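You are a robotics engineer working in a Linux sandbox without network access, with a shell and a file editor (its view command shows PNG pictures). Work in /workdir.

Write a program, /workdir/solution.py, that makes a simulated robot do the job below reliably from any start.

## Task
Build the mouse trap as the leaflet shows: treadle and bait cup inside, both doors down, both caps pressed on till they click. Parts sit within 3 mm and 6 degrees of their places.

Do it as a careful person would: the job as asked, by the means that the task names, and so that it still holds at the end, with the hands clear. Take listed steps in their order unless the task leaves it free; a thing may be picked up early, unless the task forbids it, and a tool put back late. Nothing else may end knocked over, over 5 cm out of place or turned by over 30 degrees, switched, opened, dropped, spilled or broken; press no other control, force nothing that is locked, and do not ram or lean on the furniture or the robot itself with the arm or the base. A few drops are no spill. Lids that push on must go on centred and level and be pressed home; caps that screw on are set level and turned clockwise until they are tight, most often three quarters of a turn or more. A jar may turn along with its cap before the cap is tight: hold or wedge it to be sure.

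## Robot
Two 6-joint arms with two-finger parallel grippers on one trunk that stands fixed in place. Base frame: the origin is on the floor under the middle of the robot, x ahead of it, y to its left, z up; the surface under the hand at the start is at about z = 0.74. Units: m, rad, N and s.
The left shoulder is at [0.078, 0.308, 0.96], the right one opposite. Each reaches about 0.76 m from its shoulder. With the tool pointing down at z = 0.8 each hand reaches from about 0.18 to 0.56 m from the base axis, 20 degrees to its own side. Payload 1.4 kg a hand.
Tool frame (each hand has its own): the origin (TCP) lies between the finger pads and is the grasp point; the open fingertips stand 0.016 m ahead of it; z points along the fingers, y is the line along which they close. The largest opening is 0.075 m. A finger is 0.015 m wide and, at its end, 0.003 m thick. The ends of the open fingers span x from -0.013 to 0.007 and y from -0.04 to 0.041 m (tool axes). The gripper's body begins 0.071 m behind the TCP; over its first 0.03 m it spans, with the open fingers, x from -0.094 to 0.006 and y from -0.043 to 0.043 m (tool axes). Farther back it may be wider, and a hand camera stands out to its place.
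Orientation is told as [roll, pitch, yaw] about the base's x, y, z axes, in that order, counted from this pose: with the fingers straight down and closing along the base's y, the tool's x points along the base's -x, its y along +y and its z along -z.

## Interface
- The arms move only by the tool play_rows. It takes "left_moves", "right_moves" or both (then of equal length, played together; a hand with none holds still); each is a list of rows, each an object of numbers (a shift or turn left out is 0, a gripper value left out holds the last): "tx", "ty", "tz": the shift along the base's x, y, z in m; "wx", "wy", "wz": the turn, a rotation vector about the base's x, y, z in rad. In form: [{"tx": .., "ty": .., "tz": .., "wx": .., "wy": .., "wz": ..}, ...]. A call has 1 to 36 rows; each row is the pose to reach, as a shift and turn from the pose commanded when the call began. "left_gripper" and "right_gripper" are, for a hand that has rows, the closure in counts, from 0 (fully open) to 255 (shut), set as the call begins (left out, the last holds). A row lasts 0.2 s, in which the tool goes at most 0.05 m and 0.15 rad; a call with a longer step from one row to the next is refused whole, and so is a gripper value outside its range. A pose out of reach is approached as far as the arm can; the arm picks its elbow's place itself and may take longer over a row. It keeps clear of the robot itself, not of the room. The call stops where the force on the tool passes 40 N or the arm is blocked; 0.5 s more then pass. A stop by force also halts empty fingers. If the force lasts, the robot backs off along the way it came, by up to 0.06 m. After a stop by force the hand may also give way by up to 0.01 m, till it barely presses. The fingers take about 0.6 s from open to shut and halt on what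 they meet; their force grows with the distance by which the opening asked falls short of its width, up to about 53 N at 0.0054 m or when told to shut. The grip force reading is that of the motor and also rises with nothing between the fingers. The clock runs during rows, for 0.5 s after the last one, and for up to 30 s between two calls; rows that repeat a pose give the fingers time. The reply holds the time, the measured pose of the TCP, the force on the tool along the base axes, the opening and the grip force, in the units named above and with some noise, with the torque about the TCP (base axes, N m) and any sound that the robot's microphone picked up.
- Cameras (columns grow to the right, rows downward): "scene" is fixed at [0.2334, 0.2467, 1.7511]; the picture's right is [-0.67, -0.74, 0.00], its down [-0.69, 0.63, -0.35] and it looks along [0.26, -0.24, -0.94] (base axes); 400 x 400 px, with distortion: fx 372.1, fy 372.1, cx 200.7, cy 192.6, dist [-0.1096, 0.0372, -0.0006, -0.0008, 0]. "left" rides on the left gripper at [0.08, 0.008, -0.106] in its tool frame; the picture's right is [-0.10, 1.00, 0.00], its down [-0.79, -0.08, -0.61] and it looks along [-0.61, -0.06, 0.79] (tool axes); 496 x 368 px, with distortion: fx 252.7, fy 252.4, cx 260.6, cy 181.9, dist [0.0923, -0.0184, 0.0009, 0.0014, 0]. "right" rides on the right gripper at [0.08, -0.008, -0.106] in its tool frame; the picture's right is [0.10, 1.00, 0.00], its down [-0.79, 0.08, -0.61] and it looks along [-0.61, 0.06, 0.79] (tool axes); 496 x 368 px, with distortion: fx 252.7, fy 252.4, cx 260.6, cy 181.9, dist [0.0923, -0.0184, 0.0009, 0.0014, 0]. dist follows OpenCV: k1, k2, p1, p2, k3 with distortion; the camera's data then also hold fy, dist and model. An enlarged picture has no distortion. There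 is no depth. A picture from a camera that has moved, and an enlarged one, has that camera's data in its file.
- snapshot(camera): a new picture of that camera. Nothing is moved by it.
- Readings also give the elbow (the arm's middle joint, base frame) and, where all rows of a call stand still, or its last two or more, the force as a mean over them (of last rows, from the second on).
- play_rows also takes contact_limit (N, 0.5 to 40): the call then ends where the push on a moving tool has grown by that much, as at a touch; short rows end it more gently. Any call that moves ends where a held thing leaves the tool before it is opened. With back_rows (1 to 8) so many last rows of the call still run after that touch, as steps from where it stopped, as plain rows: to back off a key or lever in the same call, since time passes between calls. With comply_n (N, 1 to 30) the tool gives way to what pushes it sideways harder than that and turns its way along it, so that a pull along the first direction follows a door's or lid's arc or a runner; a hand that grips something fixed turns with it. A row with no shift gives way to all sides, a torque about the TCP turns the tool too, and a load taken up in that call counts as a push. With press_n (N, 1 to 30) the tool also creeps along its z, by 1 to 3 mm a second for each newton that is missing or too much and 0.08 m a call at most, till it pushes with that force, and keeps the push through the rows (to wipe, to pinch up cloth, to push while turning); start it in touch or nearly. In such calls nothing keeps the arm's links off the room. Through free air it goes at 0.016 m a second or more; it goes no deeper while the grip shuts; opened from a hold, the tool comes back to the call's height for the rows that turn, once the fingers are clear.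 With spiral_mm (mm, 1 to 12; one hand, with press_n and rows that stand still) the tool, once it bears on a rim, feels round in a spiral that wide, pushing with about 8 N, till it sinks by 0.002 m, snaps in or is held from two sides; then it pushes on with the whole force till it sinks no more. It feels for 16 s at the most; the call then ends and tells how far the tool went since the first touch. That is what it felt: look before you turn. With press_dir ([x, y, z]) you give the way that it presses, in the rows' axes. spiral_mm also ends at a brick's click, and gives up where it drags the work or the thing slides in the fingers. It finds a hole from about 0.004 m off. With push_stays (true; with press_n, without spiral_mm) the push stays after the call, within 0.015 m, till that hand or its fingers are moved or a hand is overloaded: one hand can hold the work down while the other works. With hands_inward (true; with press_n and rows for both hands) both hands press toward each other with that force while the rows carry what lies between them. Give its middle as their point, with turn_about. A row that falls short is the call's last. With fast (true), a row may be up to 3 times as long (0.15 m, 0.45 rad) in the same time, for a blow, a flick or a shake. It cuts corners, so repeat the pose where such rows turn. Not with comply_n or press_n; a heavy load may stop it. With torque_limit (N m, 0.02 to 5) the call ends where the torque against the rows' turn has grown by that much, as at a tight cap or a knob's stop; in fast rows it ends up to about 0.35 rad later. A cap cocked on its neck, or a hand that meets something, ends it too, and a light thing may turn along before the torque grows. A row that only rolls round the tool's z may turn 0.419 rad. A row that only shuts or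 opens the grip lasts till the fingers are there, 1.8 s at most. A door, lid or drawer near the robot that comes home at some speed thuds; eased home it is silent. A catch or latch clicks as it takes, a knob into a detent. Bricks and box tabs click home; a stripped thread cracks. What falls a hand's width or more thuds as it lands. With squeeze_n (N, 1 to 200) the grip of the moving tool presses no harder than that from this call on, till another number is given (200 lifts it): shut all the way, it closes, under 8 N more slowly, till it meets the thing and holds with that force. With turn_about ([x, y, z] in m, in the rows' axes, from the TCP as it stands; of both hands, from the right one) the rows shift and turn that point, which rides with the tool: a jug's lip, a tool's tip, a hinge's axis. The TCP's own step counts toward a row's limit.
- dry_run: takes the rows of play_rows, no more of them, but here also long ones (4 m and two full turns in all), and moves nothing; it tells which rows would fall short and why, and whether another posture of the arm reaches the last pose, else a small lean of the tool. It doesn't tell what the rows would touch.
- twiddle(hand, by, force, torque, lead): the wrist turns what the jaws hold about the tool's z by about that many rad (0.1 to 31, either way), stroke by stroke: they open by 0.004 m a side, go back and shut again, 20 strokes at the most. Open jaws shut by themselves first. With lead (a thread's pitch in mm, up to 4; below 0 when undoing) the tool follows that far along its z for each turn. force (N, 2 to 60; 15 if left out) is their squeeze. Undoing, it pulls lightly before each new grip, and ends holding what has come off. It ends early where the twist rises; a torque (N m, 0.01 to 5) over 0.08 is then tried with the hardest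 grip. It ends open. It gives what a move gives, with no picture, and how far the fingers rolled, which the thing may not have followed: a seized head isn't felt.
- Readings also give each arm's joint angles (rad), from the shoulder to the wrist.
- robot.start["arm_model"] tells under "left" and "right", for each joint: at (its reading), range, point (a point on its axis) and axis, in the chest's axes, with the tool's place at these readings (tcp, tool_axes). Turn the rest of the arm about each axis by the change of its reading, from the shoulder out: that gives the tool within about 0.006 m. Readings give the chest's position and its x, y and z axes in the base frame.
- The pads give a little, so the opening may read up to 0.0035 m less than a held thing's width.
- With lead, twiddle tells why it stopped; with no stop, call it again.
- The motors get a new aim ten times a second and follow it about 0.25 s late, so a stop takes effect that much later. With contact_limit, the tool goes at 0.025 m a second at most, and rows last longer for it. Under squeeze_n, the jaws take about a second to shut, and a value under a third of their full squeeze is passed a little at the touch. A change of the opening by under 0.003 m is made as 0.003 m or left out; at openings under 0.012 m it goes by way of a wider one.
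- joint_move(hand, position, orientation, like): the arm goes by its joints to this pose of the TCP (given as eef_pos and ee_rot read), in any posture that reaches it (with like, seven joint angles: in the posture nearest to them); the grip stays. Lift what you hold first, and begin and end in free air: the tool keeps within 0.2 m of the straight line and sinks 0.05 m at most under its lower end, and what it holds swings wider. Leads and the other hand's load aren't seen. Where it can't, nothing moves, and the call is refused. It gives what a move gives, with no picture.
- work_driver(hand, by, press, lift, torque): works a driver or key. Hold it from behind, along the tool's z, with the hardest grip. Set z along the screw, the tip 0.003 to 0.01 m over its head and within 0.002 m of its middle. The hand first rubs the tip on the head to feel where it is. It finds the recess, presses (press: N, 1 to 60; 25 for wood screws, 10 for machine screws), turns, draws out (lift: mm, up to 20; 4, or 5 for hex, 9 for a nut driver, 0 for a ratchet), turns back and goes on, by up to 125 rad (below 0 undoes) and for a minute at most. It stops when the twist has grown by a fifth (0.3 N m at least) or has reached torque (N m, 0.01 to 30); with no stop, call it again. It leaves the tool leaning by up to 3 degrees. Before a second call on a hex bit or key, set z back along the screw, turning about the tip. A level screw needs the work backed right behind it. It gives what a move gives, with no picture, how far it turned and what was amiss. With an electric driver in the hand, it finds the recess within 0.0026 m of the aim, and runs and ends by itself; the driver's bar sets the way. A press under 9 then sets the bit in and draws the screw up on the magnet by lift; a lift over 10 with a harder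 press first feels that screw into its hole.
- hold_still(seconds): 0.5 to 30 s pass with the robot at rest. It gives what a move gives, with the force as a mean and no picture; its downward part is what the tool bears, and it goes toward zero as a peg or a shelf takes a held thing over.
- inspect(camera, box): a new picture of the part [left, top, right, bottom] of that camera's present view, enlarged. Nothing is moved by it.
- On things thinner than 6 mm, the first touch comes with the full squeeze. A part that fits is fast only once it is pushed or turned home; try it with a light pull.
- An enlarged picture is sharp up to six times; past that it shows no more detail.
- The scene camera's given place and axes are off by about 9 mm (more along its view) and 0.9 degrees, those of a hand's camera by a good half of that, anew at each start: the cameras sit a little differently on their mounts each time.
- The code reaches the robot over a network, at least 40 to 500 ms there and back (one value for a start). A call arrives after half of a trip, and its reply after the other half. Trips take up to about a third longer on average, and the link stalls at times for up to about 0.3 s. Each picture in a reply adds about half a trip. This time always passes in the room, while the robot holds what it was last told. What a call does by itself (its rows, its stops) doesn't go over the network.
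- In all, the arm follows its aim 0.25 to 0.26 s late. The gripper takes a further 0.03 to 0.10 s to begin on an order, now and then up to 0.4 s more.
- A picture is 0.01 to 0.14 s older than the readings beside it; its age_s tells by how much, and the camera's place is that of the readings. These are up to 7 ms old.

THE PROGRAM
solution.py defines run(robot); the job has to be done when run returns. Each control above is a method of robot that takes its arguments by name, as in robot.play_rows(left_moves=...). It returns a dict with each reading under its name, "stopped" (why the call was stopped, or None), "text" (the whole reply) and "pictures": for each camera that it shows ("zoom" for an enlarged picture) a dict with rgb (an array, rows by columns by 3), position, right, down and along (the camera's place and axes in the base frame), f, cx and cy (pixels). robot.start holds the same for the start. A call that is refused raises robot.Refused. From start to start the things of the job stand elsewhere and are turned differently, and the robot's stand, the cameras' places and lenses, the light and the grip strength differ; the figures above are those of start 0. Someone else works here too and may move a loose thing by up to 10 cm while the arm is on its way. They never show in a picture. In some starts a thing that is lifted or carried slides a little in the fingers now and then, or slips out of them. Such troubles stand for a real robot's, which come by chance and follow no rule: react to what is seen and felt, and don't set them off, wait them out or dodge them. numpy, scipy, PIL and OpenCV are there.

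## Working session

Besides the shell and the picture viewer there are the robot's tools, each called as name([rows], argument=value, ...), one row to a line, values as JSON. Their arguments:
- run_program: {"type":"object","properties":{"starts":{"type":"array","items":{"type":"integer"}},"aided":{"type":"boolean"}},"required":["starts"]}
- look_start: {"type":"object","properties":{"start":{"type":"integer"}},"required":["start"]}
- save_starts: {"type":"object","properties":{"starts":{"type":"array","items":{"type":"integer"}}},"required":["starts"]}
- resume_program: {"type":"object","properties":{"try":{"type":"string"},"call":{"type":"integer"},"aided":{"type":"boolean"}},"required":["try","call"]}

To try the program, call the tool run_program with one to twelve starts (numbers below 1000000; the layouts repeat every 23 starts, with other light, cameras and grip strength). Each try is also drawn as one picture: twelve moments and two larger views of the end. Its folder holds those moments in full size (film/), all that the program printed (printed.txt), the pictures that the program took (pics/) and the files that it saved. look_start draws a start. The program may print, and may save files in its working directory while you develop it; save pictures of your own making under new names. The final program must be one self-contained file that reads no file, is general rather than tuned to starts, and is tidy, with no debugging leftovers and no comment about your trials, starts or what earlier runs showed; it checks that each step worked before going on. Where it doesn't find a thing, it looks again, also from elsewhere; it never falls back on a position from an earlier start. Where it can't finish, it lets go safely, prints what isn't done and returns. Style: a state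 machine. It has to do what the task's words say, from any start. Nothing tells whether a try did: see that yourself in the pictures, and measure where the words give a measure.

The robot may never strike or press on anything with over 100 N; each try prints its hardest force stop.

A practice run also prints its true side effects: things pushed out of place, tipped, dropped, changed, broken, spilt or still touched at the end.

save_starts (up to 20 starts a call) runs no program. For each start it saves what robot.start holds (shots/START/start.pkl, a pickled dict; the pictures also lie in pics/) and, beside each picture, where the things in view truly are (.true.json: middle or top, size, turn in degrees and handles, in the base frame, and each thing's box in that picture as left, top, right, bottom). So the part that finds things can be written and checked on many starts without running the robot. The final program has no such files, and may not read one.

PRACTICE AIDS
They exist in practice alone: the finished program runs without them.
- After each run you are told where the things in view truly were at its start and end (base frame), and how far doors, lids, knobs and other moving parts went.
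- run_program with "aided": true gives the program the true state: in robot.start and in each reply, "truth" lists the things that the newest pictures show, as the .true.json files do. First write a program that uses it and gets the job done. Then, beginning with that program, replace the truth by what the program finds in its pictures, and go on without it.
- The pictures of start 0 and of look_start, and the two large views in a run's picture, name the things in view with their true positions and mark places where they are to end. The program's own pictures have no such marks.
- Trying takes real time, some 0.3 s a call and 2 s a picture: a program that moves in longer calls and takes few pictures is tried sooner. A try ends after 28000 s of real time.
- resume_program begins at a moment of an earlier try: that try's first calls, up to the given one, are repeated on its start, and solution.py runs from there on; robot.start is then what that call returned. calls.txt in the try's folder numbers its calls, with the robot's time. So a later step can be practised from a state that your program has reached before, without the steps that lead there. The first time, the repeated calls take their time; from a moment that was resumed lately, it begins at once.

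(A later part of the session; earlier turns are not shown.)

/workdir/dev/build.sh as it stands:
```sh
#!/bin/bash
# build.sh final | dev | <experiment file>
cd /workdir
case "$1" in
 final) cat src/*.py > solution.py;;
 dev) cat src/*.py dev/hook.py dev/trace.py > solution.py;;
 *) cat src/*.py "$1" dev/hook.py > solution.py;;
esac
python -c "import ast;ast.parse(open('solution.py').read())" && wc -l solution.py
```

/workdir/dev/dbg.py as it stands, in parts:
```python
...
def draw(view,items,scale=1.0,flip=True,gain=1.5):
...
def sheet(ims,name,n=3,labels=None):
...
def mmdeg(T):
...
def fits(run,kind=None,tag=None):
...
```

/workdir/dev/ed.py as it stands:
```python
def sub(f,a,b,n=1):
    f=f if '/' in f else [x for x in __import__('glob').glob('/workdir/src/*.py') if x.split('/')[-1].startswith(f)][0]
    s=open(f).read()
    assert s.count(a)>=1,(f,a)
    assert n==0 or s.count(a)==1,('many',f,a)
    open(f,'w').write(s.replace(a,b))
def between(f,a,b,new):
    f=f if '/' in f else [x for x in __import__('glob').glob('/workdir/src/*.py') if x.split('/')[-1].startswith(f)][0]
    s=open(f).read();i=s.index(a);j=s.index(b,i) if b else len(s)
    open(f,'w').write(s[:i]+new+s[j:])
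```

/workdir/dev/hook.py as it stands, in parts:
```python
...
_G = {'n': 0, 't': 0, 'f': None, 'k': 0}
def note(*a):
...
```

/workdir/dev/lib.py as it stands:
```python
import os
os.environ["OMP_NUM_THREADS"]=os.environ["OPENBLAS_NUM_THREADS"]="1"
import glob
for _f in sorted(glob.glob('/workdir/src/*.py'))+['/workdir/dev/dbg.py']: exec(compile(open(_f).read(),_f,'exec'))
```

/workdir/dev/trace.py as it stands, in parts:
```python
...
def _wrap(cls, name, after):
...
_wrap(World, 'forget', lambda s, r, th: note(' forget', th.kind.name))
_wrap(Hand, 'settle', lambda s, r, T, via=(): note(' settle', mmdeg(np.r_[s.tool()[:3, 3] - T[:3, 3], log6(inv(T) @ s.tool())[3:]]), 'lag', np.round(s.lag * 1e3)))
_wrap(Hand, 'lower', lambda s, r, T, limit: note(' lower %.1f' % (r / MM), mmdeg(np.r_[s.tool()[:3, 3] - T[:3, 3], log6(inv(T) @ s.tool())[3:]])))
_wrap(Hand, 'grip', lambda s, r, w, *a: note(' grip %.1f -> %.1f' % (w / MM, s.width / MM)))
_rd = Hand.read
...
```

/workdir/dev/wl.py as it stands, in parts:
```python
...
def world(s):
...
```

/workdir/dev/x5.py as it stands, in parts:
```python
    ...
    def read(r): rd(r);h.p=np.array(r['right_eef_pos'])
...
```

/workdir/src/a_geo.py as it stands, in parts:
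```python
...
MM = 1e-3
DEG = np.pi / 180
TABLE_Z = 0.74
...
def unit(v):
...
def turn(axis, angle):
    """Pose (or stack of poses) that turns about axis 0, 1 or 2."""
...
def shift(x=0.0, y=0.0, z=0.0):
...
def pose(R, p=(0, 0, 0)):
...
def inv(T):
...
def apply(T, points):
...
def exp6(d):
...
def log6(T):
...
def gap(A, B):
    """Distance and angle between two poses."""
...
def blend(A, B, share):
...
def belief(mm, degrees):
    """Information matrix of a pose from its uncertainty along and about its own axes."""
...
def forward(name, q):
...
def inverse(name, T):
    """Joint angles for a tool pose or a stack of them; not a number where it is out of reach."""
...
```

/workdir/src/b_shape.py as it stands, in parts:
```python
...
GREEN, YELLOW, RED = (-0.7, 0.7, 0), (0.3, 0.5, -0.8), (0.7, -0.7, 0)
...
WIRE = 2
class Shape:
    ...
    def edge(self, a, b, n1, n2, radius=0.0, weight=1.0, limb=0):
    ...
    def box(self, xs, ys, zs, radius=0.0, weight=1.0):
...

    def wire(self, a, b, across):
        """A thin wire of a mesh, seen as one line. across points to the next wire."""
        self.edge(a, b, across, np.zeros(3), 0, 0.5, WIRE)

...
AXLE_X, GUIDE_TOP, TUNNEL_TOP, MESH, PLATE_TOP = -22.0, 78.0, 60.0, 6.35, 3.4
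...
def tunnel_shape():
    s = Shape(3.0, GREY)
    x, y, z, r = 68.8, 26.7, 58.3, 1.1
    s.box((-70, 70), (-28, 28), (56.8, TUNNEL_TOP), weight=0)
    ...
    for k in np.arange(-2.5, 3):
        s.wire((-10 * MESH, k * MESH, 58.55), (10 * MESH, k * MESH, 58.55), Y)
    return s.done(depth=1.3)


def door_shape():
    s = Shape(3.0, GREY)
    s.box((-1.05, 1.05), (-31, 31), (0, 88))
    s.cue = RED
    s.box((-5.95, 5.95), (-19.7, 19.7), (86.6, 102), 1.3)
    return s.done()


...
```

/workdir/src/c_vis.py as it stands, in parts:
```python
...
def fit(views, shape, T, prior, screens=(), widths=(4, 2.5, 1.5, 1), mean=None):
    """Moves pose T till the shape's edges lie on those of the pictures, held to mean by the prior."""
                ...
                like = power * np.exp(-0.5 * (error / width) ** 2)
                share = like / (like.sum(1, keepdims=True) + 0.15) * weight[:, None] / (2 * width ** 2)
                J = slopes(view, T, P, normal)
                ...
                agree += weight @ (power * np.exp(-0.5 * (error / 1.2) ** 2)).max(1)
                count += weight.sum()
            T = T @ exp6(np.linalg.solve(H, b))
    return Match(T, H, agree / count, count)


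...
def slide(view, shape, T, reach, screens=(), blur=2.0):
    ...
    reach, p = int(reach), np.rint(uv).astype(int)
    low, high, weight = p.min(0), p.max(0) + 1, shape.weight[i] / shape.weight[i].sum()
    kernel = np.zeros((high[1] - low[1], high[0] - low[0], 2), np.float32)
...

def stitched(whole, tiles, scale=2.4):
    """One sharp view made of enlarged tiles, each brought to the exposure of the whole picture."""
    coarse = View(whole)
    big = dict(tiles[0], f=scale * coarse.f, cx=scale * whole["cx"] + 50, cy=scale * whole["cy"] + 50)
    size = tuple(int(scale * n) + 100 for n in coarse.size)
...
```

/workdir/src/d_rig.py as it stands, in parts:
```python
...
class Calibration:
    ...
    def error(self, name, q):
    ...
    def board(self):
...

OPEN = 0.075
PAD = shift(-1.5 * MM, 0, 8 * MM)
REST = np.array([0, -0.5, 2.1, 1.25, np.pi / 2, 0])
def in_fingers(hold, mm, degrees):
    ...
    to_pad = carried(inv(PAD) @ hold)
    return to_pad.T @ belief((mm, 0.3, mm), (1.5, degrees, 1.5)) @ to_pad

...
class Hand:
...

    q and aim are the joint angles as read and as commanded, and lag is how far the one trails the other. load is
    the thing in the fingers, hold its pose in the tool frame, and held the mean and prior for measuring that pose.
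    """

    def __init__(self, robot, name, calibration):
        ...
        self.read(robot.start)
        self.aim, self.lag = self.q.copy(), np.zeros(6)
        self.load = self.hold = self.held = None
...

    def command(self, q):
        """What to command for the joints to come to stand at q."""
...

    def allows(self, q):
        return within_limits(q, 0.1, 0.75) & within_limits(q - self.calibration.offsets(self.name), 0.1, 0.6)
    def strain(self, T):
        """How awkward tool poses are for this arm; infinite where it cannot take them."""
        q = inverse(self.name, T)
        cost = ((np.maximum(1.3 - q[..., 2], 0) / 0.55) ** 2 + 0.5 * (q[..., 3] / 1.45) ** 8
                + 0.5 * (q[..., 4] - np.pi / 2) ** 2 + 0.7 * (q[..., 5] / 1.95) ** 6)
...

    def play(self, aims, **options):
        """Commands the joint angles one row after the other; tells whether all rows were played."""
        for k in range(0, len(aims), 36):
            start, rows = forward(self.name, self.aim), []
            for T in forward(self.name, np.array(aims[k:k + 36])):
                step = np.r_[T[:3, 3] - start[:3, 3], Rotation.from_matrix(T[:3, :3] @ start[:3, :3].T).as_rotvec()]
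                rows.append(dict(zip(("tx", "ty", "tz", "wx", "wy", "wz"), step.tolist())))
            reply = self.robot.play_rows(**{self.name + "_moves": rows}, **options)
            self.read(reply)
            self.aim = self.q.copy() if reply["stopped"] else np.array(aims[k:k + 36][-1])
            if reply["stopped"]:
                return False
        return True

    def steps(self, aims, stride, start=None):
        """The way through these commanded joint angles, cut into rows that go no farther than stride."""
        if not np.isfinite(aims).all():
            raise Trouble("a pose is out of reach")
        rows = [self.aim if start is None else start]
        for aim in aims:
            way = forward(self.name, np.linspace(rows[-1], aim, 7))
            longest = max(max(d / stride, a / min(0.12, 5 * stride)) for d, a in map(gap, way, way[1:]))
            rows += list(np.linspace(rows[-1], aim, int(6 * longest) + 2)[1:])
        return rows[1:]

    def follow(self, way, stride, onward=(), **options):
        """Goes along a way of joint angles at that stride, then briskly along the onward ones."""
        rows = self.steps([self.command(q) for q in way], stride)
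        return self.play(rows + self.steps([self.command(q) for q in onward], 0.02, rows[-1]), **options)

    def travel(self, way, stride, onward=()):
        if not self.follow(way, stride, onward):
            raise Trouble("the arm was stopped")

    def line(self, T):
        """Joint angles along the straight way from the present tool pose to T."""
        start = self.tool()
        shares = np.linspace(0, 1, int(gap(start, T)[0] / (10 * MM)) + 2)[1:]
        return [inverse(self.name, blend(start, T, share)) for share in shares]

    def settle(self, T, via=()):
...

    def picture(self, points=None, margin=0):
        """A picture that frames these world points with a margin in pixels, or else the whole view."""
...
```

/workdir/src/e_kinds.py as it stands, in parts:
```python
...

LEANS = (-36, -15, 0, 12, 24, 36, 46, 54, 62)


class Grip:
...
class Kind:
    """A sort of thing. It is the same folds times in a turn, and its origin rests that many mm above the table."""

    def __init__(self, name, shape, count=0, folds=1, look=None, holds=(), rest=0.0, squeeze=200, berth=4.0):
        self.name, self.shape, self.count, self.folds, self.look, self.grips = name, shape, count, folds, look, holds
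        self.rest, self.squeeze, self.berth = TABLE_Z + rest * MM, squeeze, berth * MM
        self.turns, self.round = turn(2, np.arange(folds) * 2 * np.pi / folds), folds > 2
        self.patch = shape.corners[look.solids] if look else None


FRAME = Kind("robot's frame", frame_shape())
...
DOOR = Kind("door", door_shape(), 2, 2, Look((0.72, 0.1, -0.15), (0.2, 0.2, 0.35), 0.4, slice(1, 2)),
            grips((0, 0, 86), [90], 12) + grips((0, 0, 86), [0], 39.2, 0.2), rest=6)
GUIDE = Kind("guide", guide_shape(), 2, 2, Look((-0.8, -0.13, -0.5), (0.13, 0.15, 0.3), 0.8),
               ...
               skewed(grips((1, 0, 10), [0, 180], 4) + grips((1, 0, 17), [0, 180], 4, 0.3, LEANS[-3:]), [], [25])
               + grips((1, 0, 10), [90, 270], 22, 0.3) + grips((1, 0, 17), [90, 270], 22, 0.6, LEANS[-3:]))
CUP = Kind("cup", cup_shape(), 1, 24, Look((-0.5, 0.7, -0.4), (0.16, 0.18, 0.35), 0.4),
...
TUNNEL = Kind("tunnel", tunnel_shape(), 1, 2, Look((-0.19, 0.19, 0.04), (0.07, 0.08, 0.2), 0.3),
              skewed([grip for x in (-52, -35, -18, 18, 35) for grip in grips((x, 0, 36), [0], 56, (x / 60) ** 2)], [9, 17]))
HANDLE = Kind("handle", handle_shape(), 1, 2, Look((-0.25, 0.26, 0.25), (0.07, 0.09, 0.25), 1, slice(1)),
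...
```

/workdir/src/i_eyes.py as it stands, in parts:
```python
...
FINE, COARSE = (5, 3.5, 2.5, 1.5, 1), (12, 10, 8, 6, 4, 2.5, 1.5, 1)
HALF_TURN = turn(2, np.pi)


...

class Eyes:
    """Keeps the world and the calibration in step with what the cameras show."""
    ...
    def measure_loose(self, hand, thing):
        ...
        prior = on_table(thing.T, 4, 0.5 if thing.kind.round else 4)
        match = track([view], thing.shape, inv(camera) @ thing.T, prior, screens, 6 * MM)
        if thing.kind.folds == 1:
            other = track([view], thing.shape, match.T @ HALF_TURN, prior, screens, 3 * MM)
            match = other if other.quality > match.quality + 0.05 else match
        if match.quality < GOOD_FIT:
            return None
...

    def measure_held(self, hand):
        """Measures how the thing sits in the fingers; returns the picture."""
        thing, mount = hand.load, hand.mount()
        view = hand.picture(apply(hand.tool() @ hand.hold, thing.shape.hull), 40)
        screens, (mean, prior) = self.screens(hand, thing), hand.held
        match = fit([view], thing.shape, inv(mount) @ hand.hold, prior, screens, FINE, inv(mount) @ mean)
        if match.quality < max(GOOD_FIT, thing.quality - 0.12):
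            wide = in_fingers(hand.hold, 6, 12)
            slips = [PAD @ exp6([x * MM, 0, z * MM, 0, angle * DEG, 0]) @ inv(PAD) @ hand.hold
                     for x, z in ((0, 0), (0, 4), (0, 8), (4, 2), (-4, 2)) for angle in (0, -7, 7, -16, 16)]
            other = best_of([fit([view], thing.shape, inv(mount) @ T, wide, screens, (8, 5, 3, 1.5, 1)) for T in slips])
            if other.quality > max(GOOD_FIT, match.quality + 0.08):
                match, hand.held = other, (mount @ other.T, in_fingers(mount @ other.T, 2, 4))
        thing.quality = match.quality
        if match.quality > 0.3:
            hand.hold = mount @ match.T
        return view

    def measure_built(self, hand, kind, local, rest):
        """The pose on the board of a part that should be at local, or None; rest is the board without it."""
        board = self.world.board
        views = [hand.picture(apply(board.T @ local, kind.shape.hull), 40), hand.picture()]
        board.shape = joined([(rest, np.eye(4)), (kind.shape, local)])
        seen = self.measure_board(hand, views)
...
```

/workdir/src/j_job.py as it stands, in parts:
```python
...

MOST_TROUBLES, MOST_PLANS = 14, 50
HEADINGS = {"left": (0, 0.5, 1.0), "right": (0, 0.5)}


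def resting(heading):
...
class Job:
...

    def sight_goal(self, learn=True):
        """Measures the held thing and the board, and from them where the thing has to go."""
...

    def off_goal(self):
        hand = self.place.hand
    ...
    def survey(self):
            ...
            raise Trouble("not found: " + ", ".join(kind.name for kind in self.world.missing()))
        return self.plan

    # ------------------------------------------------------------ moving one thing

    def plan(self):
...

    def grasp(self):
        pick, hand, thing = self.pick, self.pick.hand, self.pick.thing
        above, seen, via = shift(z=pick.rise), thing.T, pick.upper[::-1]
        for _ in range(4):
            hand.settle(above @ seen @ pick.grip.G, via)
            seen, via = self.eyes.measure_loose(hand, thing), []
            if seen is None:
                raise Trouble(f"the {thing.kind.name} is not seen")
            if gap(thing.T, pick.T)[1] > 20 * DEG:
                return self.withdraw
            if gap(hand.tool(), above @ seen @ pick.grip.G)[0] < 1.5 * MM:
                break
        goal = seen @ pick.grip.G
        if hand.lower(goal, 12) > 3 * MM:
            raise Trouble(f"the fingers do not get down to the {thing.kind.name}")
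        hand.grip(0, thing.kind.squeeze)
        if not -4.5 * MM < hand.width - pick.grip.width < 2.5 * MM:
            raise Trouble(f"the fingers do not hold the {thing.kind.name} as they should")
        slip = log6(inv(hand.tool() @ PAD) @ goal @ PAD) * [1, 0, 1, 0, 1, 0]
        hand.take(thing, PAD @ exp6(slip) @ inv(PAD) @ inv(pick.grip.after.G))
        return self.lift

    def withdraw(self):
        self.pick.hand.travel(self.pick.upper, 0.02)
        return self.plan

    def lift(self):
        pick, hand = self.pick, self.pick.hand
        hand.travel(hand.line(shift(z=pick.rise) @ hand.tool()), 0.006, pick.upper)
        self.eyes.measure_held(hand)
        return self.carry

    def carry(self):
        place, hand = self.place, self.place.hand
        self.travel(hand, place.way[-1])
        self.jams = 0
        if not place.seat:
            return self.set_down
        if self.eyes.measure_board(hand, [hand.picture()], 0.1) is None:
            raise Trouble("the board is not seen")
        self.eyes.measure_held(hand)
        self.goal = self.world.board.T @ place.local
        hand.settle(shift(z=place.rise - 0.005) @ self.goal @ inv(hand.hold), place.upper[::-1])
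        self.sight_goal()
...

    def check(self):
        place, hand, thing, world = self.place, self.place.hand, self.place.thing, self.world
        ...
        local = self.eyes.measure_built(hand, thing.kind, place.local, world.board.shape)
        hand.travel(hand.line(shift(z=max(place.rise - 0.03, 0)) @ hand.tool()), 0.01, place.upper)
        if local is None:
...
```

```bash
cd /workdir; cp -r src dev/old/src_ctx5; cat > /tmp/e1.py <<'EOF'
import sys; sys.path.insert(0,'/workdir/dev')
from ed import *
# tunnel and door models
sub('b_','''    def wire(self, a, b, across):
        """A thin wire of a mesh, seen as one line. across points to the next wire."""
        self.edge(a, b, across, np.zeros(3), 0, 0.5, WIRE)''','''    def wire(self, a, b, across, weight=0.5):
        """A thin wire of a mesh, seen as one line. across points to the next wire. Weight below 0: there is none."""
        self.edge(a, b, across, np.zeros(3), 0, weight, WIRE)''')
sub('b_','x, y, z, r = 68.8, 26.7, 58.3, 1.1','x, y, z, r = 68.8, 26.7, 58.3, 1.25')
sub('b_','''        s.wire((-10 * MESH, k * MESH, 58.55), (10 * MESH, k * MESH, 58.55), Y)
''','''        s.wire((-10 * MESH, k * MESH, 58.55), (10 * MESH, k * MESH, 58.55), Y)
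    s.step = 3.0
    for b in (-1, 1):
        s.wire((b * (x + MESH), 3 - y, z), (b * (x + MESH), y - 3, z), X, -2)
''')
sub('b_','''    s.box((-1.05, 1.05), (-31, 31), (0, 88))
    s.cue = RED
''','''    s.box((-1.05, 1.05), (-31, 31), (0, 88), weight=0.6)
    s.cue, s.step = RED, 2.0
''')
sub('c_','''                share = like / (like.sum(1, keepdims=True) + 0.15) * weight[:, None] / (2 * width ** 2)''','''                share = like / (like.sum(1, keepdims=True) + 0.15) * weight.clip(0)[:, None] / (2 * width ** 2)''')
sub('c_','''                count += weight.sum()
''','''                count += weight.clip(1e-6).sum()
''')
sub('c_','shape.weight[i] / shape.weight[i].sum()','shape.weight[i] / np.abs(shape.weight[i]).sum()')
sub('c_','''


def stitched''','''

def stitched''')
# kinds
sub('e_','''    """A sort of thing. It is the same folds times in a turn, and its origin rests that many mm above the table."""

    def __init__(self, name, shape, count=0, folds=1, look=None, holds=(), rest=0.0, squeeze=200, berth=4.0):
        self.name, self.shape, self.count, self.folds, self.look, self.grips = name, shape, count, folds, look, holds
        self.rest, self.squeeze, self.berth = TABLE_Z + rest * MM, squeeze, berth * MM
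''','''    """A sort of thing. It is the same folds times in a turn, and its origin rests that many mm above the table.

    echoes are the poses, in its own frame, in which it looks nearly the same.
    """

    def __init__(self, name, shape, count=0, folds=1, look=None, holds=(), rest=0.0, squeeze=200, berth=4.0, echoes=()):
        self.name, self.shape, self.count, self.folds, self.look, self.grips = name, shape, count, folds, look, holds
        self.rest, self.squeeze, self.berth, self.echoes = TABLE_Z + rest * MM, squeeze, berth * MM, echoes
''')
sub('e_','grips((0, 0, 86), [90], 12) + grips((0, 0, 86), [0], 39.2, 0.2), rest=6)','grips((0, 0, 86), [90], 12, 0.9) + grips((0, 0, 89.7), [0], 39.2), rest=6)')
sub('e_','''[90, 270], 22, 0.6, LEANS[-3:]))''','''[90, 270], 22, 0.6, LEANS[-3:]),
               echoes=[HALF_TURN])''')
sub('e_','''(x / 60) ** 2)], [9, 17]))''','''(x / 60) ** 2)], [9, 17]),
              echoes=[shift(x * MESH * MM, y * MESH * MM) for x, y in [(-2, 0), (-1, 0), (1, 0), (2, 0), (0, -1), (0, 1)]])''')
sub('e_','LEANS = (-36, -15, 0, 12, 24, 36, 46, 54, 62)\n','LEANS = (-36, -15, 0, 12, 24, 36, 46, 54, 62)\nHALF_TURN = turn(2, np.pi)\n')
sub('i_','HALF_TURN = turn(2, np.pi)\n','')
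sub('i_','''class Eyes:''','''def track_part(view, kind, T, prior, screens, reach):
    """Tracks a part that lies loose, and makes sure that the fit is not one of its echoes."""
    match = track([view], kind.shape, T, prior, screens, reach)
    for _ in range(2 * bool(kind.echoes)):
        other = best_of([fit([view], kind.shape, match.T @ echo, prior, screens, FINE[1:]) for echo in kind.echoes])
        if other.quality < match.quality + 0.03:
            break
        match = other
    return match


class Eyes:''')
sub('i_','''        match = track([view], thing.shape, inv(camera) @ thing.T, prior, screens, 6 * MM)
        if thing.kind.folds == 1:
            other = track([view], thing.shape, match.T @ HALF_TURN, prior, screens, 3 * MM)
            match = other if other.quality > match.quality + 0.05 else match
''','''        match = track_part(view, thing.kind, inv(camera) @ thing.T, prior, screens, 6 * MM)
''')
EOF
python /tmp/e1.py; cat > /tmp/t.py <<'EOF'
exec(open('/workdir/dev/lib.py').read())
F=fits('014_start33','tunnel')
for d in F:
    if d['tag']=='built': continue
    T0=d['T'];W=d['camera']@T0
    prior=on_table(W,4,4) if d['tag']=='loose' else belief(3,2)
    out=[]
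    for e in [np.eye(4)]+TUNNEL.echoes:
        m=fit(d['views'],TUNNEL.shape,T0@e,prior,d['screens'],FINE[1:]);x=log6(inv(T0)@m.T)
        out.append('%.2f(%.1f %.1f)'%(m.quality,x[0]/MM,x[1]/MM))
    t=time.time();m=track_part(d['view'],TUNNEL,T0,prior,d['screens'],6*MM)
    print(d['k'],d['tag'],' '.join(out),'->',mmdeg(inv(T0)@m.T),'%.1fs'%(time.time()-t))
EOF
python /tmp/t.py
```

```text
123 loose 0.81(-2.6 -0.3) 0.82(-15.4 -0.2) 0.84(-9.0 -0.3) 0.66(5.4 -0.1) 0.64(7.0 -0.3) 0.64(-4.1 -6.4) 0.54(-2.1 6.1) -> (3.41 -0.24 -0.21 | -0.22 0.26 -0.03) 0.4s
124 loose 0.75(-0.8 -0.0) 0.48(-12.5 0.2) 0.54(-5.1 0.1) 0.64(5.0 0.3) 0.61(11.9 0.4) 0.54(-0.8 -5.5) 0.55(-0.8 6.7) -> (-0.76 0.01 0.49 | 0.05 0.31 0.09) 0.4s
125 loose 0.75(-0.7 -0.0) 0.54(-13.3 -0.0) 0.53(-6.1 0.0) 0.55(5.4 0.1) 0.57(10.9 0.4) 0.56(-2.2 -5.6) 0.58(-1.2 6.3) -> (-0.79 0.01 0.47 | 0.19 0.36 0.05) 0.4s
126 loose 0.76(-0.4 0.0) 0.48(-13.7 -0.0) 0.53(-5.6 -0.1) 0.57(6.3 0.2) 0.61(11.5 0.3) 0.58(-1.3 -5.5) 0.56(-0.2 6.7) -> (-0.46 -0.01 0.37 | 0.09 0.25 0.06) 0.4s
127 held 0.60(1.8 -0.1) 0.44(-7.0 0.0) 0.67(-0.7 -0.1) 0.61(6.4 -0.0) 0.61(13.9 -0.2) 0.44(-1.4 -5.6) 0.48(-2.3 5.1) -> (-0.71 -0.07 0.24 | 0.34 -0.73 0.17) 0.6s
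129 held 0.71(-0.1 -0.1) 0.47(-7.5 -0.1) 0.56(-3.1 -0.2) 0.67(6.7 -0.1) 0.54(13.2 -0.0) 0.51(-1.1 -5.7) 0.47(-3.3 6.8) -> (-0.10 -0.13 0.43 | -0.01 -0.00 -0.13) 0.4s
130 held 0.69(0.3 0.0) 0.44(-8.1 -0.1) 0.57(-3.3 -0.0) 0.57(6.6 0.1) 0.62(14.1 0.2) 0.45(0.6 -4.9) 0.44(-0.6 5.9) -> (0.39 0.06 -0.11 | -0.07 -0.90 0.06) 0.8s
132 held 0.69(0.3 0.1) 0.48(-7.0 -0.0) 0.55(-4.2 0.0) 0.62(7.2 0.1) 0.63(13.9 0.2) 0.44(0.2 -6.6) 0.44(-0.2 7.4) -> (0.40 0.10 0.13 | -0.23 -0.75 0.19) 0.7s
134 held 0.73(0.4 -0.0) 0.46(-7.6 0.0) 0.54(-3.1 -0.0) 0.60(7.2 -0.0) 0.64(13.8 0.2) 0.49(0.9 -5.8) 0.45(1.1 7.1) -> (0.28 0.00 0.24 | 0.07 -0.31 -0.04) 0.3s
136 held 0.65(-0.0 0.1) 0.49(-5.7 0.1) 0.53(-2.6 0.2) 0.58(6.5 0.2) 0.65(14.7 0.3) 0.46(-0.1 -5.0) 0.45(-1.0 5.6) -> (0.43 0.10 0.06 | -0.28 -0.88 0.22) 0.5s
138 held 0.72(0.3 -0.0) 0.43(-7.7 -0.1) 0.56(-6.5 -0.0) 0.65(6.4 -0.1) 0.63(13.5 0.1) 0.50(0.3 -5.9) 0.49(1.2 6.4) -> (0.08 -0.02 0.36 | 0.11 -0.08 -0.07) 0.3s
140 held 0.72(0.3 0.1) 0.46(-7.2 0.0) 0.53(-2.9 0.0) 0.64(6.7 0.0) 0.64(13.8 0.3) 0.46(-0.2 -6.3) 0.46(-0.2 5.5) -> (0.42 0.06 -0.03 | -0.18 -0.71 0.15) 0.5s
142 held 0.67(0.4 -0.1) 0.69(-13.9 -0.1) 0.74(-7.7 0.1) 0.60(7.0 -0.5) 0.67(9.8 -0.0) 0.44(-0.9 -6.0) 0.51(-0.1 5.3) -> (1.80 -0.64 0.11 | -0.81 -0.52 -0.98) 0.2s
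144 held 0.71(1.2 -0.5) 0.64(-14.4 -0.1) 0.63(-5.4 -0.4) 0.65(9.0 -0.8) 0.66(12.6 -0.3) 0.43(0.0 -5.3) 0.50(-1.4 6.1) -> (4.34 0.07 0.28 | 0.15 0.05 0.11) 0.2s
146 held 0.71(0.8 -1.0) 0.74(-10.3 -0.0) 0.60(-1.9 -1.0) 0.67(5.1 -1.2) 0.62(14.7 -0.7) 0.45(-1.1 -5.9) 0.42(-1.5 4.8) -> (-8.06 -1.20 -1.51 | -1.51 2.54 -1.71) 0.3s
148 held 0.62(0.5 0.1) 0.55(-9.6 0.2) 0.71(-2.8 0.1) 0.56(7.7 0.1) 0.60(12.5 0.0) 0.40(1.1 -5.2) 0.45(1.6 6.7) -> (-2.76 0.12 0.79 | -0.56 -0.39 -0.57) 0.5s
150 held 0.65(0.2 0.1) 0.55(-9.4 0.2) 0.68(-3.2 0.2) 0.57(4.3 0.1) 0.61(14.7 0.1) 0.46(-2.2 -6.0) 0.51(1.5 7.1) -> (-3.37 0.23 0.75 | -0.51 0.39 -0.50) 0.5s
152 held 0.66(0.4 0.1) 0.50(-9.0 0.2) 0.70(-2.8 0.2) 0.62(4.8 0.1) 0.61(12.2 0.1) 0.47(-1.0 -6.1) 0.51(1.1 6.8) -> (3.52 0.07 -0.09 | -0.34 -0.71 -0.55) 0.3s
154 held 0.64(-0.1 -0.1) 0.51(-8.8 0.0) 0.65(-2.4 -0.0) 0.63(5.5 -0.0) 0.63(14.3 0.2) 0.45(0.2 -5.5) 0.48(1.4 5.4) -> (-2.59 0.02 0.53 | -0.74 -0.04 -0.45) 0.4s
156 held 0.69(-0.0 -0.1) 0.47(-8.5 -0.0) 0.60(-1.7 0.0) 0.65(7.8 -0.0) 0.68(14.0 -0.0) 0.48(1.3 -5.4) 0.45(0.6 6.1) -> (-0.04 -0.05 0.15 | -0.04 0.09 -0.04) 0.3s
158 held 0.61(-0.7 -0.1) 0.49(-8.8 0.0) 0.66(-2.3 0.0) 0.63(5.9 -0.1) 0.61(13.5 -0.1) 0.46(-0.0 -7.1) 0.48(2.2 5.2) -> (-2.39 0.01 0.50 | -0.65 0.04 -0.34) 0.4s
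160 held 0.68(1.6 0.1) 0.53(-11.1 -0.0) 0.66(-4.8 -0.0) 0.56(6.9 0.2) 0.62(14.1 0.3) 0.54(1.4 -7.2) 0.52(2.4 3.9) -> (1.48 0.04 -0.01 | -0.10 -0.18 0.41) 0.3s
162 held 0.64(-0.1 -0.0) 0.42(-8.4 -0.1) 0.60(-3.8 0.3) 0.64(6.7 -0.0) 0.66(14.6 -0.1) 0.49(-0.8 -5.5) 0.44(-0.3 5.7) -> (14.47 -0.03 -0.64 | -0.18 0.58 0.01) 0.4s
164 held 0.67(-0.0 0.1) 0.46(-7.9 0.1) 0.56(-1.5 0.2) 0.67(6.5 0.1) 0.69(15.0 0.2) 0.47(-0.1 -6.4) 0.44(-0.3 5.6) -> (-0.05 0.07 0.15 | 0.29 -0.10 -0.12) 0.3s
166 held 0.70(0.0 -0.0) 0.44(-9.8 -0.1) 0.56(-3.3 0.1) 0.65(7.2 0.0) 0.69(15.1 -0.0) 0.46(-0.6 -6.4) 0.44(-2.2 6.0) -> (15.11 0.05 -0.64 | -0.33 0.50 -0.14) 0.4s
168 held 0.83(-0.3 0.2) 0.59(-11.7 -0.0) 0.66(-7.6 0.0) 0.67(4.6 0.1) 0.68(13.7 -0.2) 0.60(-1.5 -6.1) 0.50(-0.5 5.8) -> (-1.53 0.18 0.48 | -0.24 1.31 0.03) 0.2s
```

```bash
cd /workdir; cat > /tmp/t.py <<'EOF'
exec(open('/workdir/dev/lib.py').read())
F={d['k']:d for d in fits('014_start33','tunnel')}
ims=[];L=[]
for k,xs in [(123,(-9,-2.6,3.4)),(124,(-5.1,-0.8,5)),(164,(-1.5,0,6.5))]:
    d=F[k];T0=d['T'];W=d['camera']@T0
    prior=on_table(W,4,4) if d['tag']=='loose' else belief(1,1)
    for x in xs:
        m=fit(d['views'],TUNNEL.shape,T0@shift(x*MM),prior,d['screens'],FINE[2:])
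        ims.append(draw(d['view'],[(TUNNEL.shape,m.T,d['screens'])],1.1,gain=1.3));L.append('%d %.1f q%.2f n%d'%(k,log6(inv(T0)@m.T)[0]/MM,m.quality,m.count))
sheet(ims,'/workdir/dev/o.png',3,L)
EOF
python /tmp/t.py
```

```text
(no output)
```

View /workdir/dev/o.png

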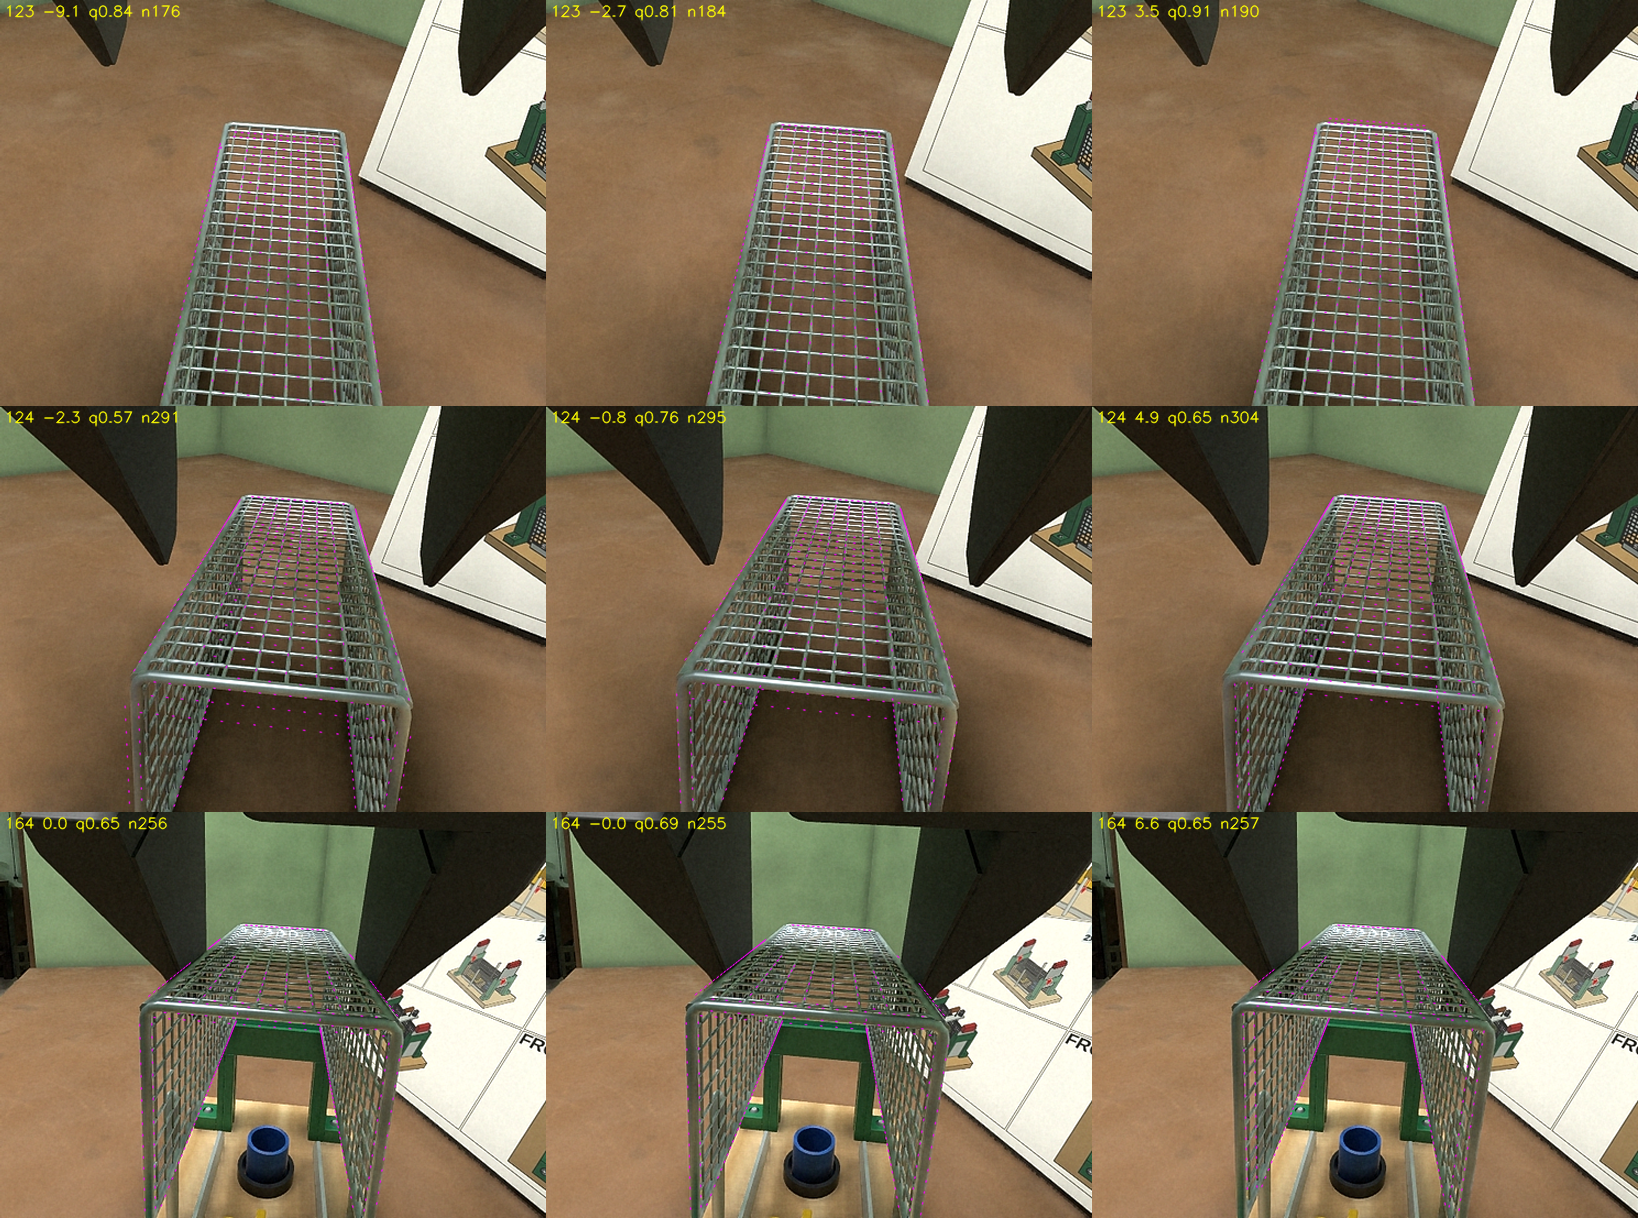

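```bash
cd /workdir; cat > /tmp/e2.py <<'EOF'
import sys; sys.path.insert(0,'/workdir/dev')
from ed import *
sub('d_','''    q and aim are the joint angles as read and as commanded, and lag is how far the one trails the other. load is
    the thing in the fingers, hold its pose in the tool frame, and held the mean and prior for measuring that pose.
''','''    q is the joint angles as read, and aim is where the joints come to rest, on average, under the present command.
    load is the thing in the fingers, hold its pose in the tool frame, and held the mean and prior for measuring that.
''')
sub('d_','self.aim, self.lag = self.q.copy(), np.zeros(6)','self.aim, self.looks = self.joints(), 0')
between('d_','    def command(self, q):','    def allows','''    def aimed(self):
        return forward(self.name, self.aim)

    def as_read(self, q):
        """The tool pose that the robot reads when its joints truly stand at q."""
        return forward(self.name, q - self.calibration.error(self.name, q - self.calibration.error(self.name, q)))

''')
between('d_','    def play(self, aims','    def picture(self','''    def play(self, aims, **options):
        """Aims at these joint angles, one row for each; tells whether all rows were played."""
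        for k in range(0, len(aims), 36):
            start, rows = self.as_read(self.aim), []
            for T in map(self.as_read, aims[k:k + 36]):
                step = np.r_[T[:3, 3] - start[:3, 3], Rotation.from_matrix(T[:3, :3] @ start[:3, :3].T).as_rotvec()]
                rows.append(dict(zip(("tx", "ty", "tz", "wx", "wy", "wz"), step.tolist())))
            reply = self.robot.play_rows(**{self.name + "_moves": rows}, **options)
            self.read(reply)
            if reply["stopped"]:
                self.aim, self.looks = self.joints(), 0
                return False
            self.aim = aims[k:k + 36][-1]
        return True

    def steps(self, way, stride, start=None):
        """The way through these joint angles, cut into rows that go no farther than stride."""
        if not np.isfinite(way).all():
            raise Trouble("a pose is out of reach")
        rows = [self.aim if start is None else start]
        for q in way:
            poses = forward(self.name, np.linspace(rows[-1], q, 7))
            longest = max(max(d / stride, a / min(0.12, 5 * stride)) for d, a in map(gap, poses, poses[1:]))
            rows += list(np.linspace(rows[-1], q, int(6 * longest) + 2)[1:])
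        return rows[1:]

    def go(self, rows):
        if not self.play(rows):
            raise Trouble("the arm was stopped")

    def travel(self, way, stride):
        self.aim, self.looks = self.joints(), 0
        self.go(self.steps(way, stride))

    def rise(self, height, onward=()):
        """Goes slowly straight up, then briskly along the onward joint angles."""
        heights = np.linspace(0, max(height, MM), int(max(height, 0) / (10 * MM)) + 2)[1:]
        rows = self.steps([inverse(self.name, shift(z=z) @ self.aimed()) for z in heights], 0.006)
        self.go(rows + self.steps(onward, 0.02, rows[-1]))

    def settle(self, T, via=()):
        """Comes to T from a little above, each joint always from the same side, so that friction acts alike."""
        q = inverse(self.name, T)
        up = 3 * (q - inverse(self.name, shift(z=-5 * MM) @ T))
        back = np.where(np.abs(up) > 0.016, up, np.where(up < -0.003, -0.016, 0.016))
        self.go(self.steps([*via, q + back], 0.015) + [q + back * k / 3 for k in (3, 2, 1, 0)])

    def reckon(self, moved, free=True):
        """Takes in a look that showed the work moved by so much. In free air it also tells where the arm rests."""
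        aim = moved @ self.aimed()
        if free:
            self.looks = 1 if gap(aim, self.tool())[0] > 3 * MM else min(self.looks + 1, 3)
            aim = blend(aim, self.tool(), 1 / self.looks)
        q = inverse(self.name, aim)
        self.aim = q if np.isfinite(q).all() else self.joints()

    def descend(self, T):
        """Goes straight down onto T in short steps till something holds it up; returns how far above T it ends."""
        height = max(self.aimed()[2, 3] - T[2, 3], 0)
        for z in np.linspace(height, 0, int(height / STEP) + 2):
            rows = self.steps([inverse(self.name, shift(z=z) @ T)], STEP)
            if not self.play(rows + rows[-1:]) or self.tool()[2, 3] - T[2, 3] - z > STEP:
                break
        return self.tool()[2, 3] - T[2, 3]

    def press(self, force):
        self.play([self.aim] * 15, press_n=force, press_dir=[0, 0, -1])
        self.aim = self.joints()

    def relax(self):
        """Takes back the part of the command that only presses on something."""
        self.play(self.steps([self.joints()], 0.003))

    def grip(self, width, squeeze=200):
        counts = round(255 * (1 - np.clip(width, 0, OPEN) / OPEN))
        self.play([self.aim] * 7, squeeze_n=squeeze, **{self.name + "_gripper": counts})

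    def take(self, thing, hold):
        self.load, thing.stand, thing.quality = thing, None, 0.0
        self.trust(hold, 1.2, 0.7)

    def trust(self, hold, mm, degrees):
        self.hold, self.held = hold, (hold, in_fingers(hold, mm, degrees))

''')
sub('d_','OPEN = 0.075\n','OPEN, STEP = 75 * MM, 4.5 * MM\n')
sub('d_','belief((mm, 0.3, mm), (1.5, degrees, 1.5))','belief((mm, 0.3, mm), (0.8, degrees, 0.8))')
between('i_','    def measure_held(self','    def measure_built','''    def measure_held(self, hand):
        """Measures how the thing sits in the fingers, and whether it has slid in them; returns the picture."""
        thing, mount = hand.load, hand.mount()
        view = hand.picture(apply(hand.tool() @ hand.hold, thing.shape.hull), 40)
        screens, (mean, prior) = self.screens(hand, thing), hand.held
        widths = FINE[2:] if thing.quality else FINE
        match = fit([view], thing.shape, inv(mount) @ hand.hold, prior, screens, widths, inv(mount) @ mean)
        if match.quality < max(GOOD_FIT + 0.1, thing.quality - 0.06):
            wide = in_fingers(hand.hold, 6, 12)
            slips = [PAD @ exp6([x * MM, 0, z * MM, 0, angle * DEG, 0]) @ inv(PAD) @ hand.hold
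                     for x, z in ((0, 0), (0, 4), (0, 8), (4, 2), (-4, 2)) for angle in (0, -7, 7, -16, 16)]
            other = best_of([fit([view], thing.shape, inv(mount) @ T, wide, screens, (8, 5, 3, 1.5, 1)) for T in slips])
            if other.quality > max(GOOD_FIT, match.quality + 0.1):
                match = other
                hand.trust(mount @ match.T, 1.2, 1.5)
        if match.quality > 0.3:
            hand.hold = mount @ match.T
            if not thing.quality:
                hand.trust(hand.hold, 0.5, 0.4)
        thing.quality = match.quality
        return view

''')
between('j_','    def sight_goal','    def off_goal','''    def sight_goal(self, free=True):
        """Measures the held thing and the board, and from them where the thing has to go."""
        hand = self.place.hand
        seen = self.eyes.measure_board(hand, [hand.picture(), self.eyes.measure_held(hand)], learn=free)
        if seen is None:
            raise Trouble("the board is not seen")
        hand.reckon(seen @ self.place.local @ inv(self.goal), free)
        self.goal = seen @ self.place.local

''')
between('j_','    def grasp(self)','    def check(self)','''    def grasp(self):
        pick, hand, thing = self.pick, self.pick.hand, self.pick.thing
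        above, goal, via = shift(z=pick.rise), thing.T @ pick.grip.G, pick.upper[::-1]
        for _ in range(4):
            hand.settle(above @ goal, via)
            seen, via = self.eyes.measure_loose(hand, thing), []
            if seen is None:
                raise Trouble(f"the {thing.kind.name} is not seen")
            if gap(thing.T, pick.T)[1] > 20 * DEG:
                return self.withdraw
            hand.reckon(seen @ pick.grip.G @ inv(goal))
            goal = seen @ pick.grip.G
            if gap(hand.tool(), above @ goal)[0] < 2 * MM:
                break
        if hand.descend(goal) > 3 * MM:
            raise Trouble(f"the fingers do not get down to the {thing.kind.name}")
        hand.grip(0, thing.kind.squeeze)
        if not -4.5 * MM < hand.width - pick.grip.width < 2.5 * MM:
            raise Trouble(f"the fingers do not hold the {thing.kind.name} as they should")
        slip = log6(inv(hand.tool() @ PAD) @ goal @ PAD) * [1, 0, 1, 0, 1, 0]
        hand.take(thing, PAD @ exp6(slip) @ inv(PAD) @ inv(pick.grip.after.G))
        return self.lift

    def withdraw(self):
        self.pick.hand.travel(self.pick.upper, 0.02)
        return self.plan

    def lift(self):
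        pick, hand = self.pick, self.pick.hand
        hand.rise(pick.rise, pick.upper)
        self.eyes.measure_held(hand)
        return self.carry

    def carry(self):
        place, hand = self.place, self.place.hand
        self.travel(hand, place.way[-1])
        self.jams = 0
        if not place.seat:
            return self.set_down
        if self.eyes.measure_board(hand, [hand.picture()], 0.1) is None:
            raise Trouble("the board is not seen")
        self.eyes.measure_held(hand)
        self.goal = self.world.board.T @ place.local
        hand.aim = hand.joints()
        hand.settle(shift(z=place.rise - 0.005) @ self.goal @ inv(hand.hold), place.upper[::-1])
        self.sight_goal()
        return self.line_up

    def set_down(self):
        place, hand = self.place, self.place.hand
        self.eyes.measure_held(hand)
        hand.settle(shift(z=place.rise) @ place.T @ inv(hand.hold), place.upper[::-1])
        hand.reckon(np.eye(4))
        self.eyes.measure_held(hand)
        hand.descend(shift(z=-15 * MM) @ place.T @ inv(hand.hold))
        return self.release

    def line_up(self):
        place, hand = self.place, self.place.hand
        for _ in range(5):
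            hand.settle(shift(z=place.seat.gate) @ self.goal @ inv(hand.hold))
            self.sight_goal()
            if hand.looks >= 3 and self.off_goal()[0] < 1.5 * MM:
                break
        return self.insert

    def insert(self):
        place, hand = self.place, self.place.hand
        away = unit((self.goal - hand.camera())[:3, 3] * [1, 1, 0])
        farther, aside = np.array(PROBES[self.jams]) * MM
        hand.descend(shift(*(farther * away + aside * np.cross(Z, away) - 3 * MM * Z)) @ self.goal @ inv(hand.hold))
        self.sight_goal(free=False)
        height = self.off_goal()[1]
        if place.seat.kind is CAP and height < 7 * MM:
            return self.press
        if height < 2.5 * MM:
            return self.release
        self.jams += 1
        if self.jams == len(PROBES):
            raise Trouble(f"the {place.seat.kind.name} does not go into its place")
        hand.rise((self.goal @ inv(hand.hold) - hand.aimed())[2, 3] + place.seat.gate + 3 * MM)
        hand.trust(hand.hold, 0.6, 0.5)
        self.calibration.loosen_board(MM)
        return self.line_up

    def press(self):
        hand = self.place.hand
        for force in (12, 20, 30):
            hand.press(force)
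            clicked = "click" in hand.text
            self.sight_goal(free=False)
            if clicked:
                break
        return self.release

    def release(self):
        place, hand, thing = self.place, self.place.hand, self.place.thing
        hand.relax()
        thing.T = levelled(thing.kind, hand.tool() @ hand.hold)
        hand.load = None
        hand.grip(place.opening)
        if place.seat:
            hand.rise(0.03)
            return self.check
        hand.rise(place.rise, place.upper)
        if thing is self.world.board:
            self.planner.board_moves += 1
            self.calibration.set_board(thing.T, 4 * MM)
            self.eyes.measure_board(hand, [hand.picture()], 0.03)
        else:
            self.eyes.find_again(hand, thing)
        return self.plan

''')
sub('j_','hand.travel(hand.line(shift(z=max(place.rise - 0.03, 0)) @ hand.tool()), 0.01, place.upper)','hand.rise(place.rise - 0.03, place.upper)')
sub('j_','MOST_TROUBLES, MOST_PLANS = 14, 50\n','''MOST_TROUBLES, MOST_PLANS = 14, 50
# Where a part is tried, in mm away from the camera and aside, each time that it has caught on something.
PROBES = [(0, 0), (0, 0), (1.2, 0), (-1.2, 0), (0, 0), (0, 1), (0, -1), (2.4, 0), (-2.4, 0), (0, 0)]
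''')
sub('j_','''        return self.plan
        return self.grasp
''','''        return self.plan
        hand.aim = hand.joints()
        return self.grasp
''') if False else None
sub('j_','''        hand.aim = hand.joints()
        hand.settle(shift(z=place.rise - 0.005)''','''        hand.settle(shift(z=place.rise - 0.005)''')
sub('d_','''        q = inverse(self.name, T)
        up = 3''','''        if len(via):
            self.aim, self.looks = self.joints(), 0
        q = inverse(self.name, T)
        up = 3''')
# tracing
t='/workdir/dev/trace.py'
sub(t,", 'lag', np.round(s.lag * 1e3)))",", 'looks', s.looks))")
between(t,"_wrap(Hand, 'lower'","_wrap(Hand, 'grip'","""_wrap(Hand, 'descend', lambda s, r, T: note(' descend %.1f' % (r / MM), mmdeg(np.r_[s.tool()[:3, 3] - T[:3, 3], log6(inv(T) @ s.tool())[3:]]), 'lags', _G['lags'][-8:], 'F', s.force))
_wrap(Hand, 'press', lambda s, r, f: note(' press', f, s.text[:400].replace('\\n', ' | ')))
_G['lags'] = []
_wrap(Hand, 'play', lambda s, r, *a, **k: _G['lags'].append(round(float(s.tool()[2, 3] - s.aimed()[2, 3]) / MM, 1)))
""")
EOF
python /tmp/e2.py; grep -n "\.line(\|\.follow(\|\.lower(\|\.push(\|\.lag" src/*.py; dev/build.sh dev; cat dev/lay.py | head -30
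```

```text
2239 solution.py
exec(open('/workdir/dev/lib.py').read())
import json
def things(s):
    out={}
    for c in ('scene','left','right'):
        d=json.load(open(f'/workdir/shots/{s}/pics/000_{c}.true.json'))
        for t in d['things']:
            out[(t['name'],tuple(t['centre']))]=t
    return list(out.values())
if __name__=='__main__':
  ims=[]
  for s in range(23):
    im=np.full((400,250,3),255,np.uint8)
    px=lambda p:(int((0.8-p[1])*250),int((0.95-p[0])*250))
    im=np.full((250,400,3),255,np.uint8)
    for h in SIDE:
        b=arm_base(h)
        for r in (0.5,0.6): cv2.circle(im,px(b),int(r*250),(200,200,200),1)
    for t in things(s):
        T=flat(*t['centre'],np.radians(t['yaw']));a,b=np.array(t['size'][:2])/2
        P=apply(T,[(a,b,0),(a,-b,0),(-a,-b,0),(-a,b,0)])
        col={'board':(0,120,200),'treadle':(0,200,200),'cup':(255,0,0),'tunnel':(120,120,120),'handle':(200,0,200),'guide':(0,160,0),'door':(0,0,255),'cap':(0,0,0),'leaflet':(0,255,0)}[t['name'].split()[-1]]
        cv2.polylines(im,[np.array([px(p) for p in P])],True,col,1)
    cv2.rectangle(im,(0,0),(399,249),(0,0,0));cv2.putText(im,str(s),(4,16),0,0.5,(0,0,0))
    ims.append(im)
  sheet(ims,'/workdir/dev/lay.png',4)
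```

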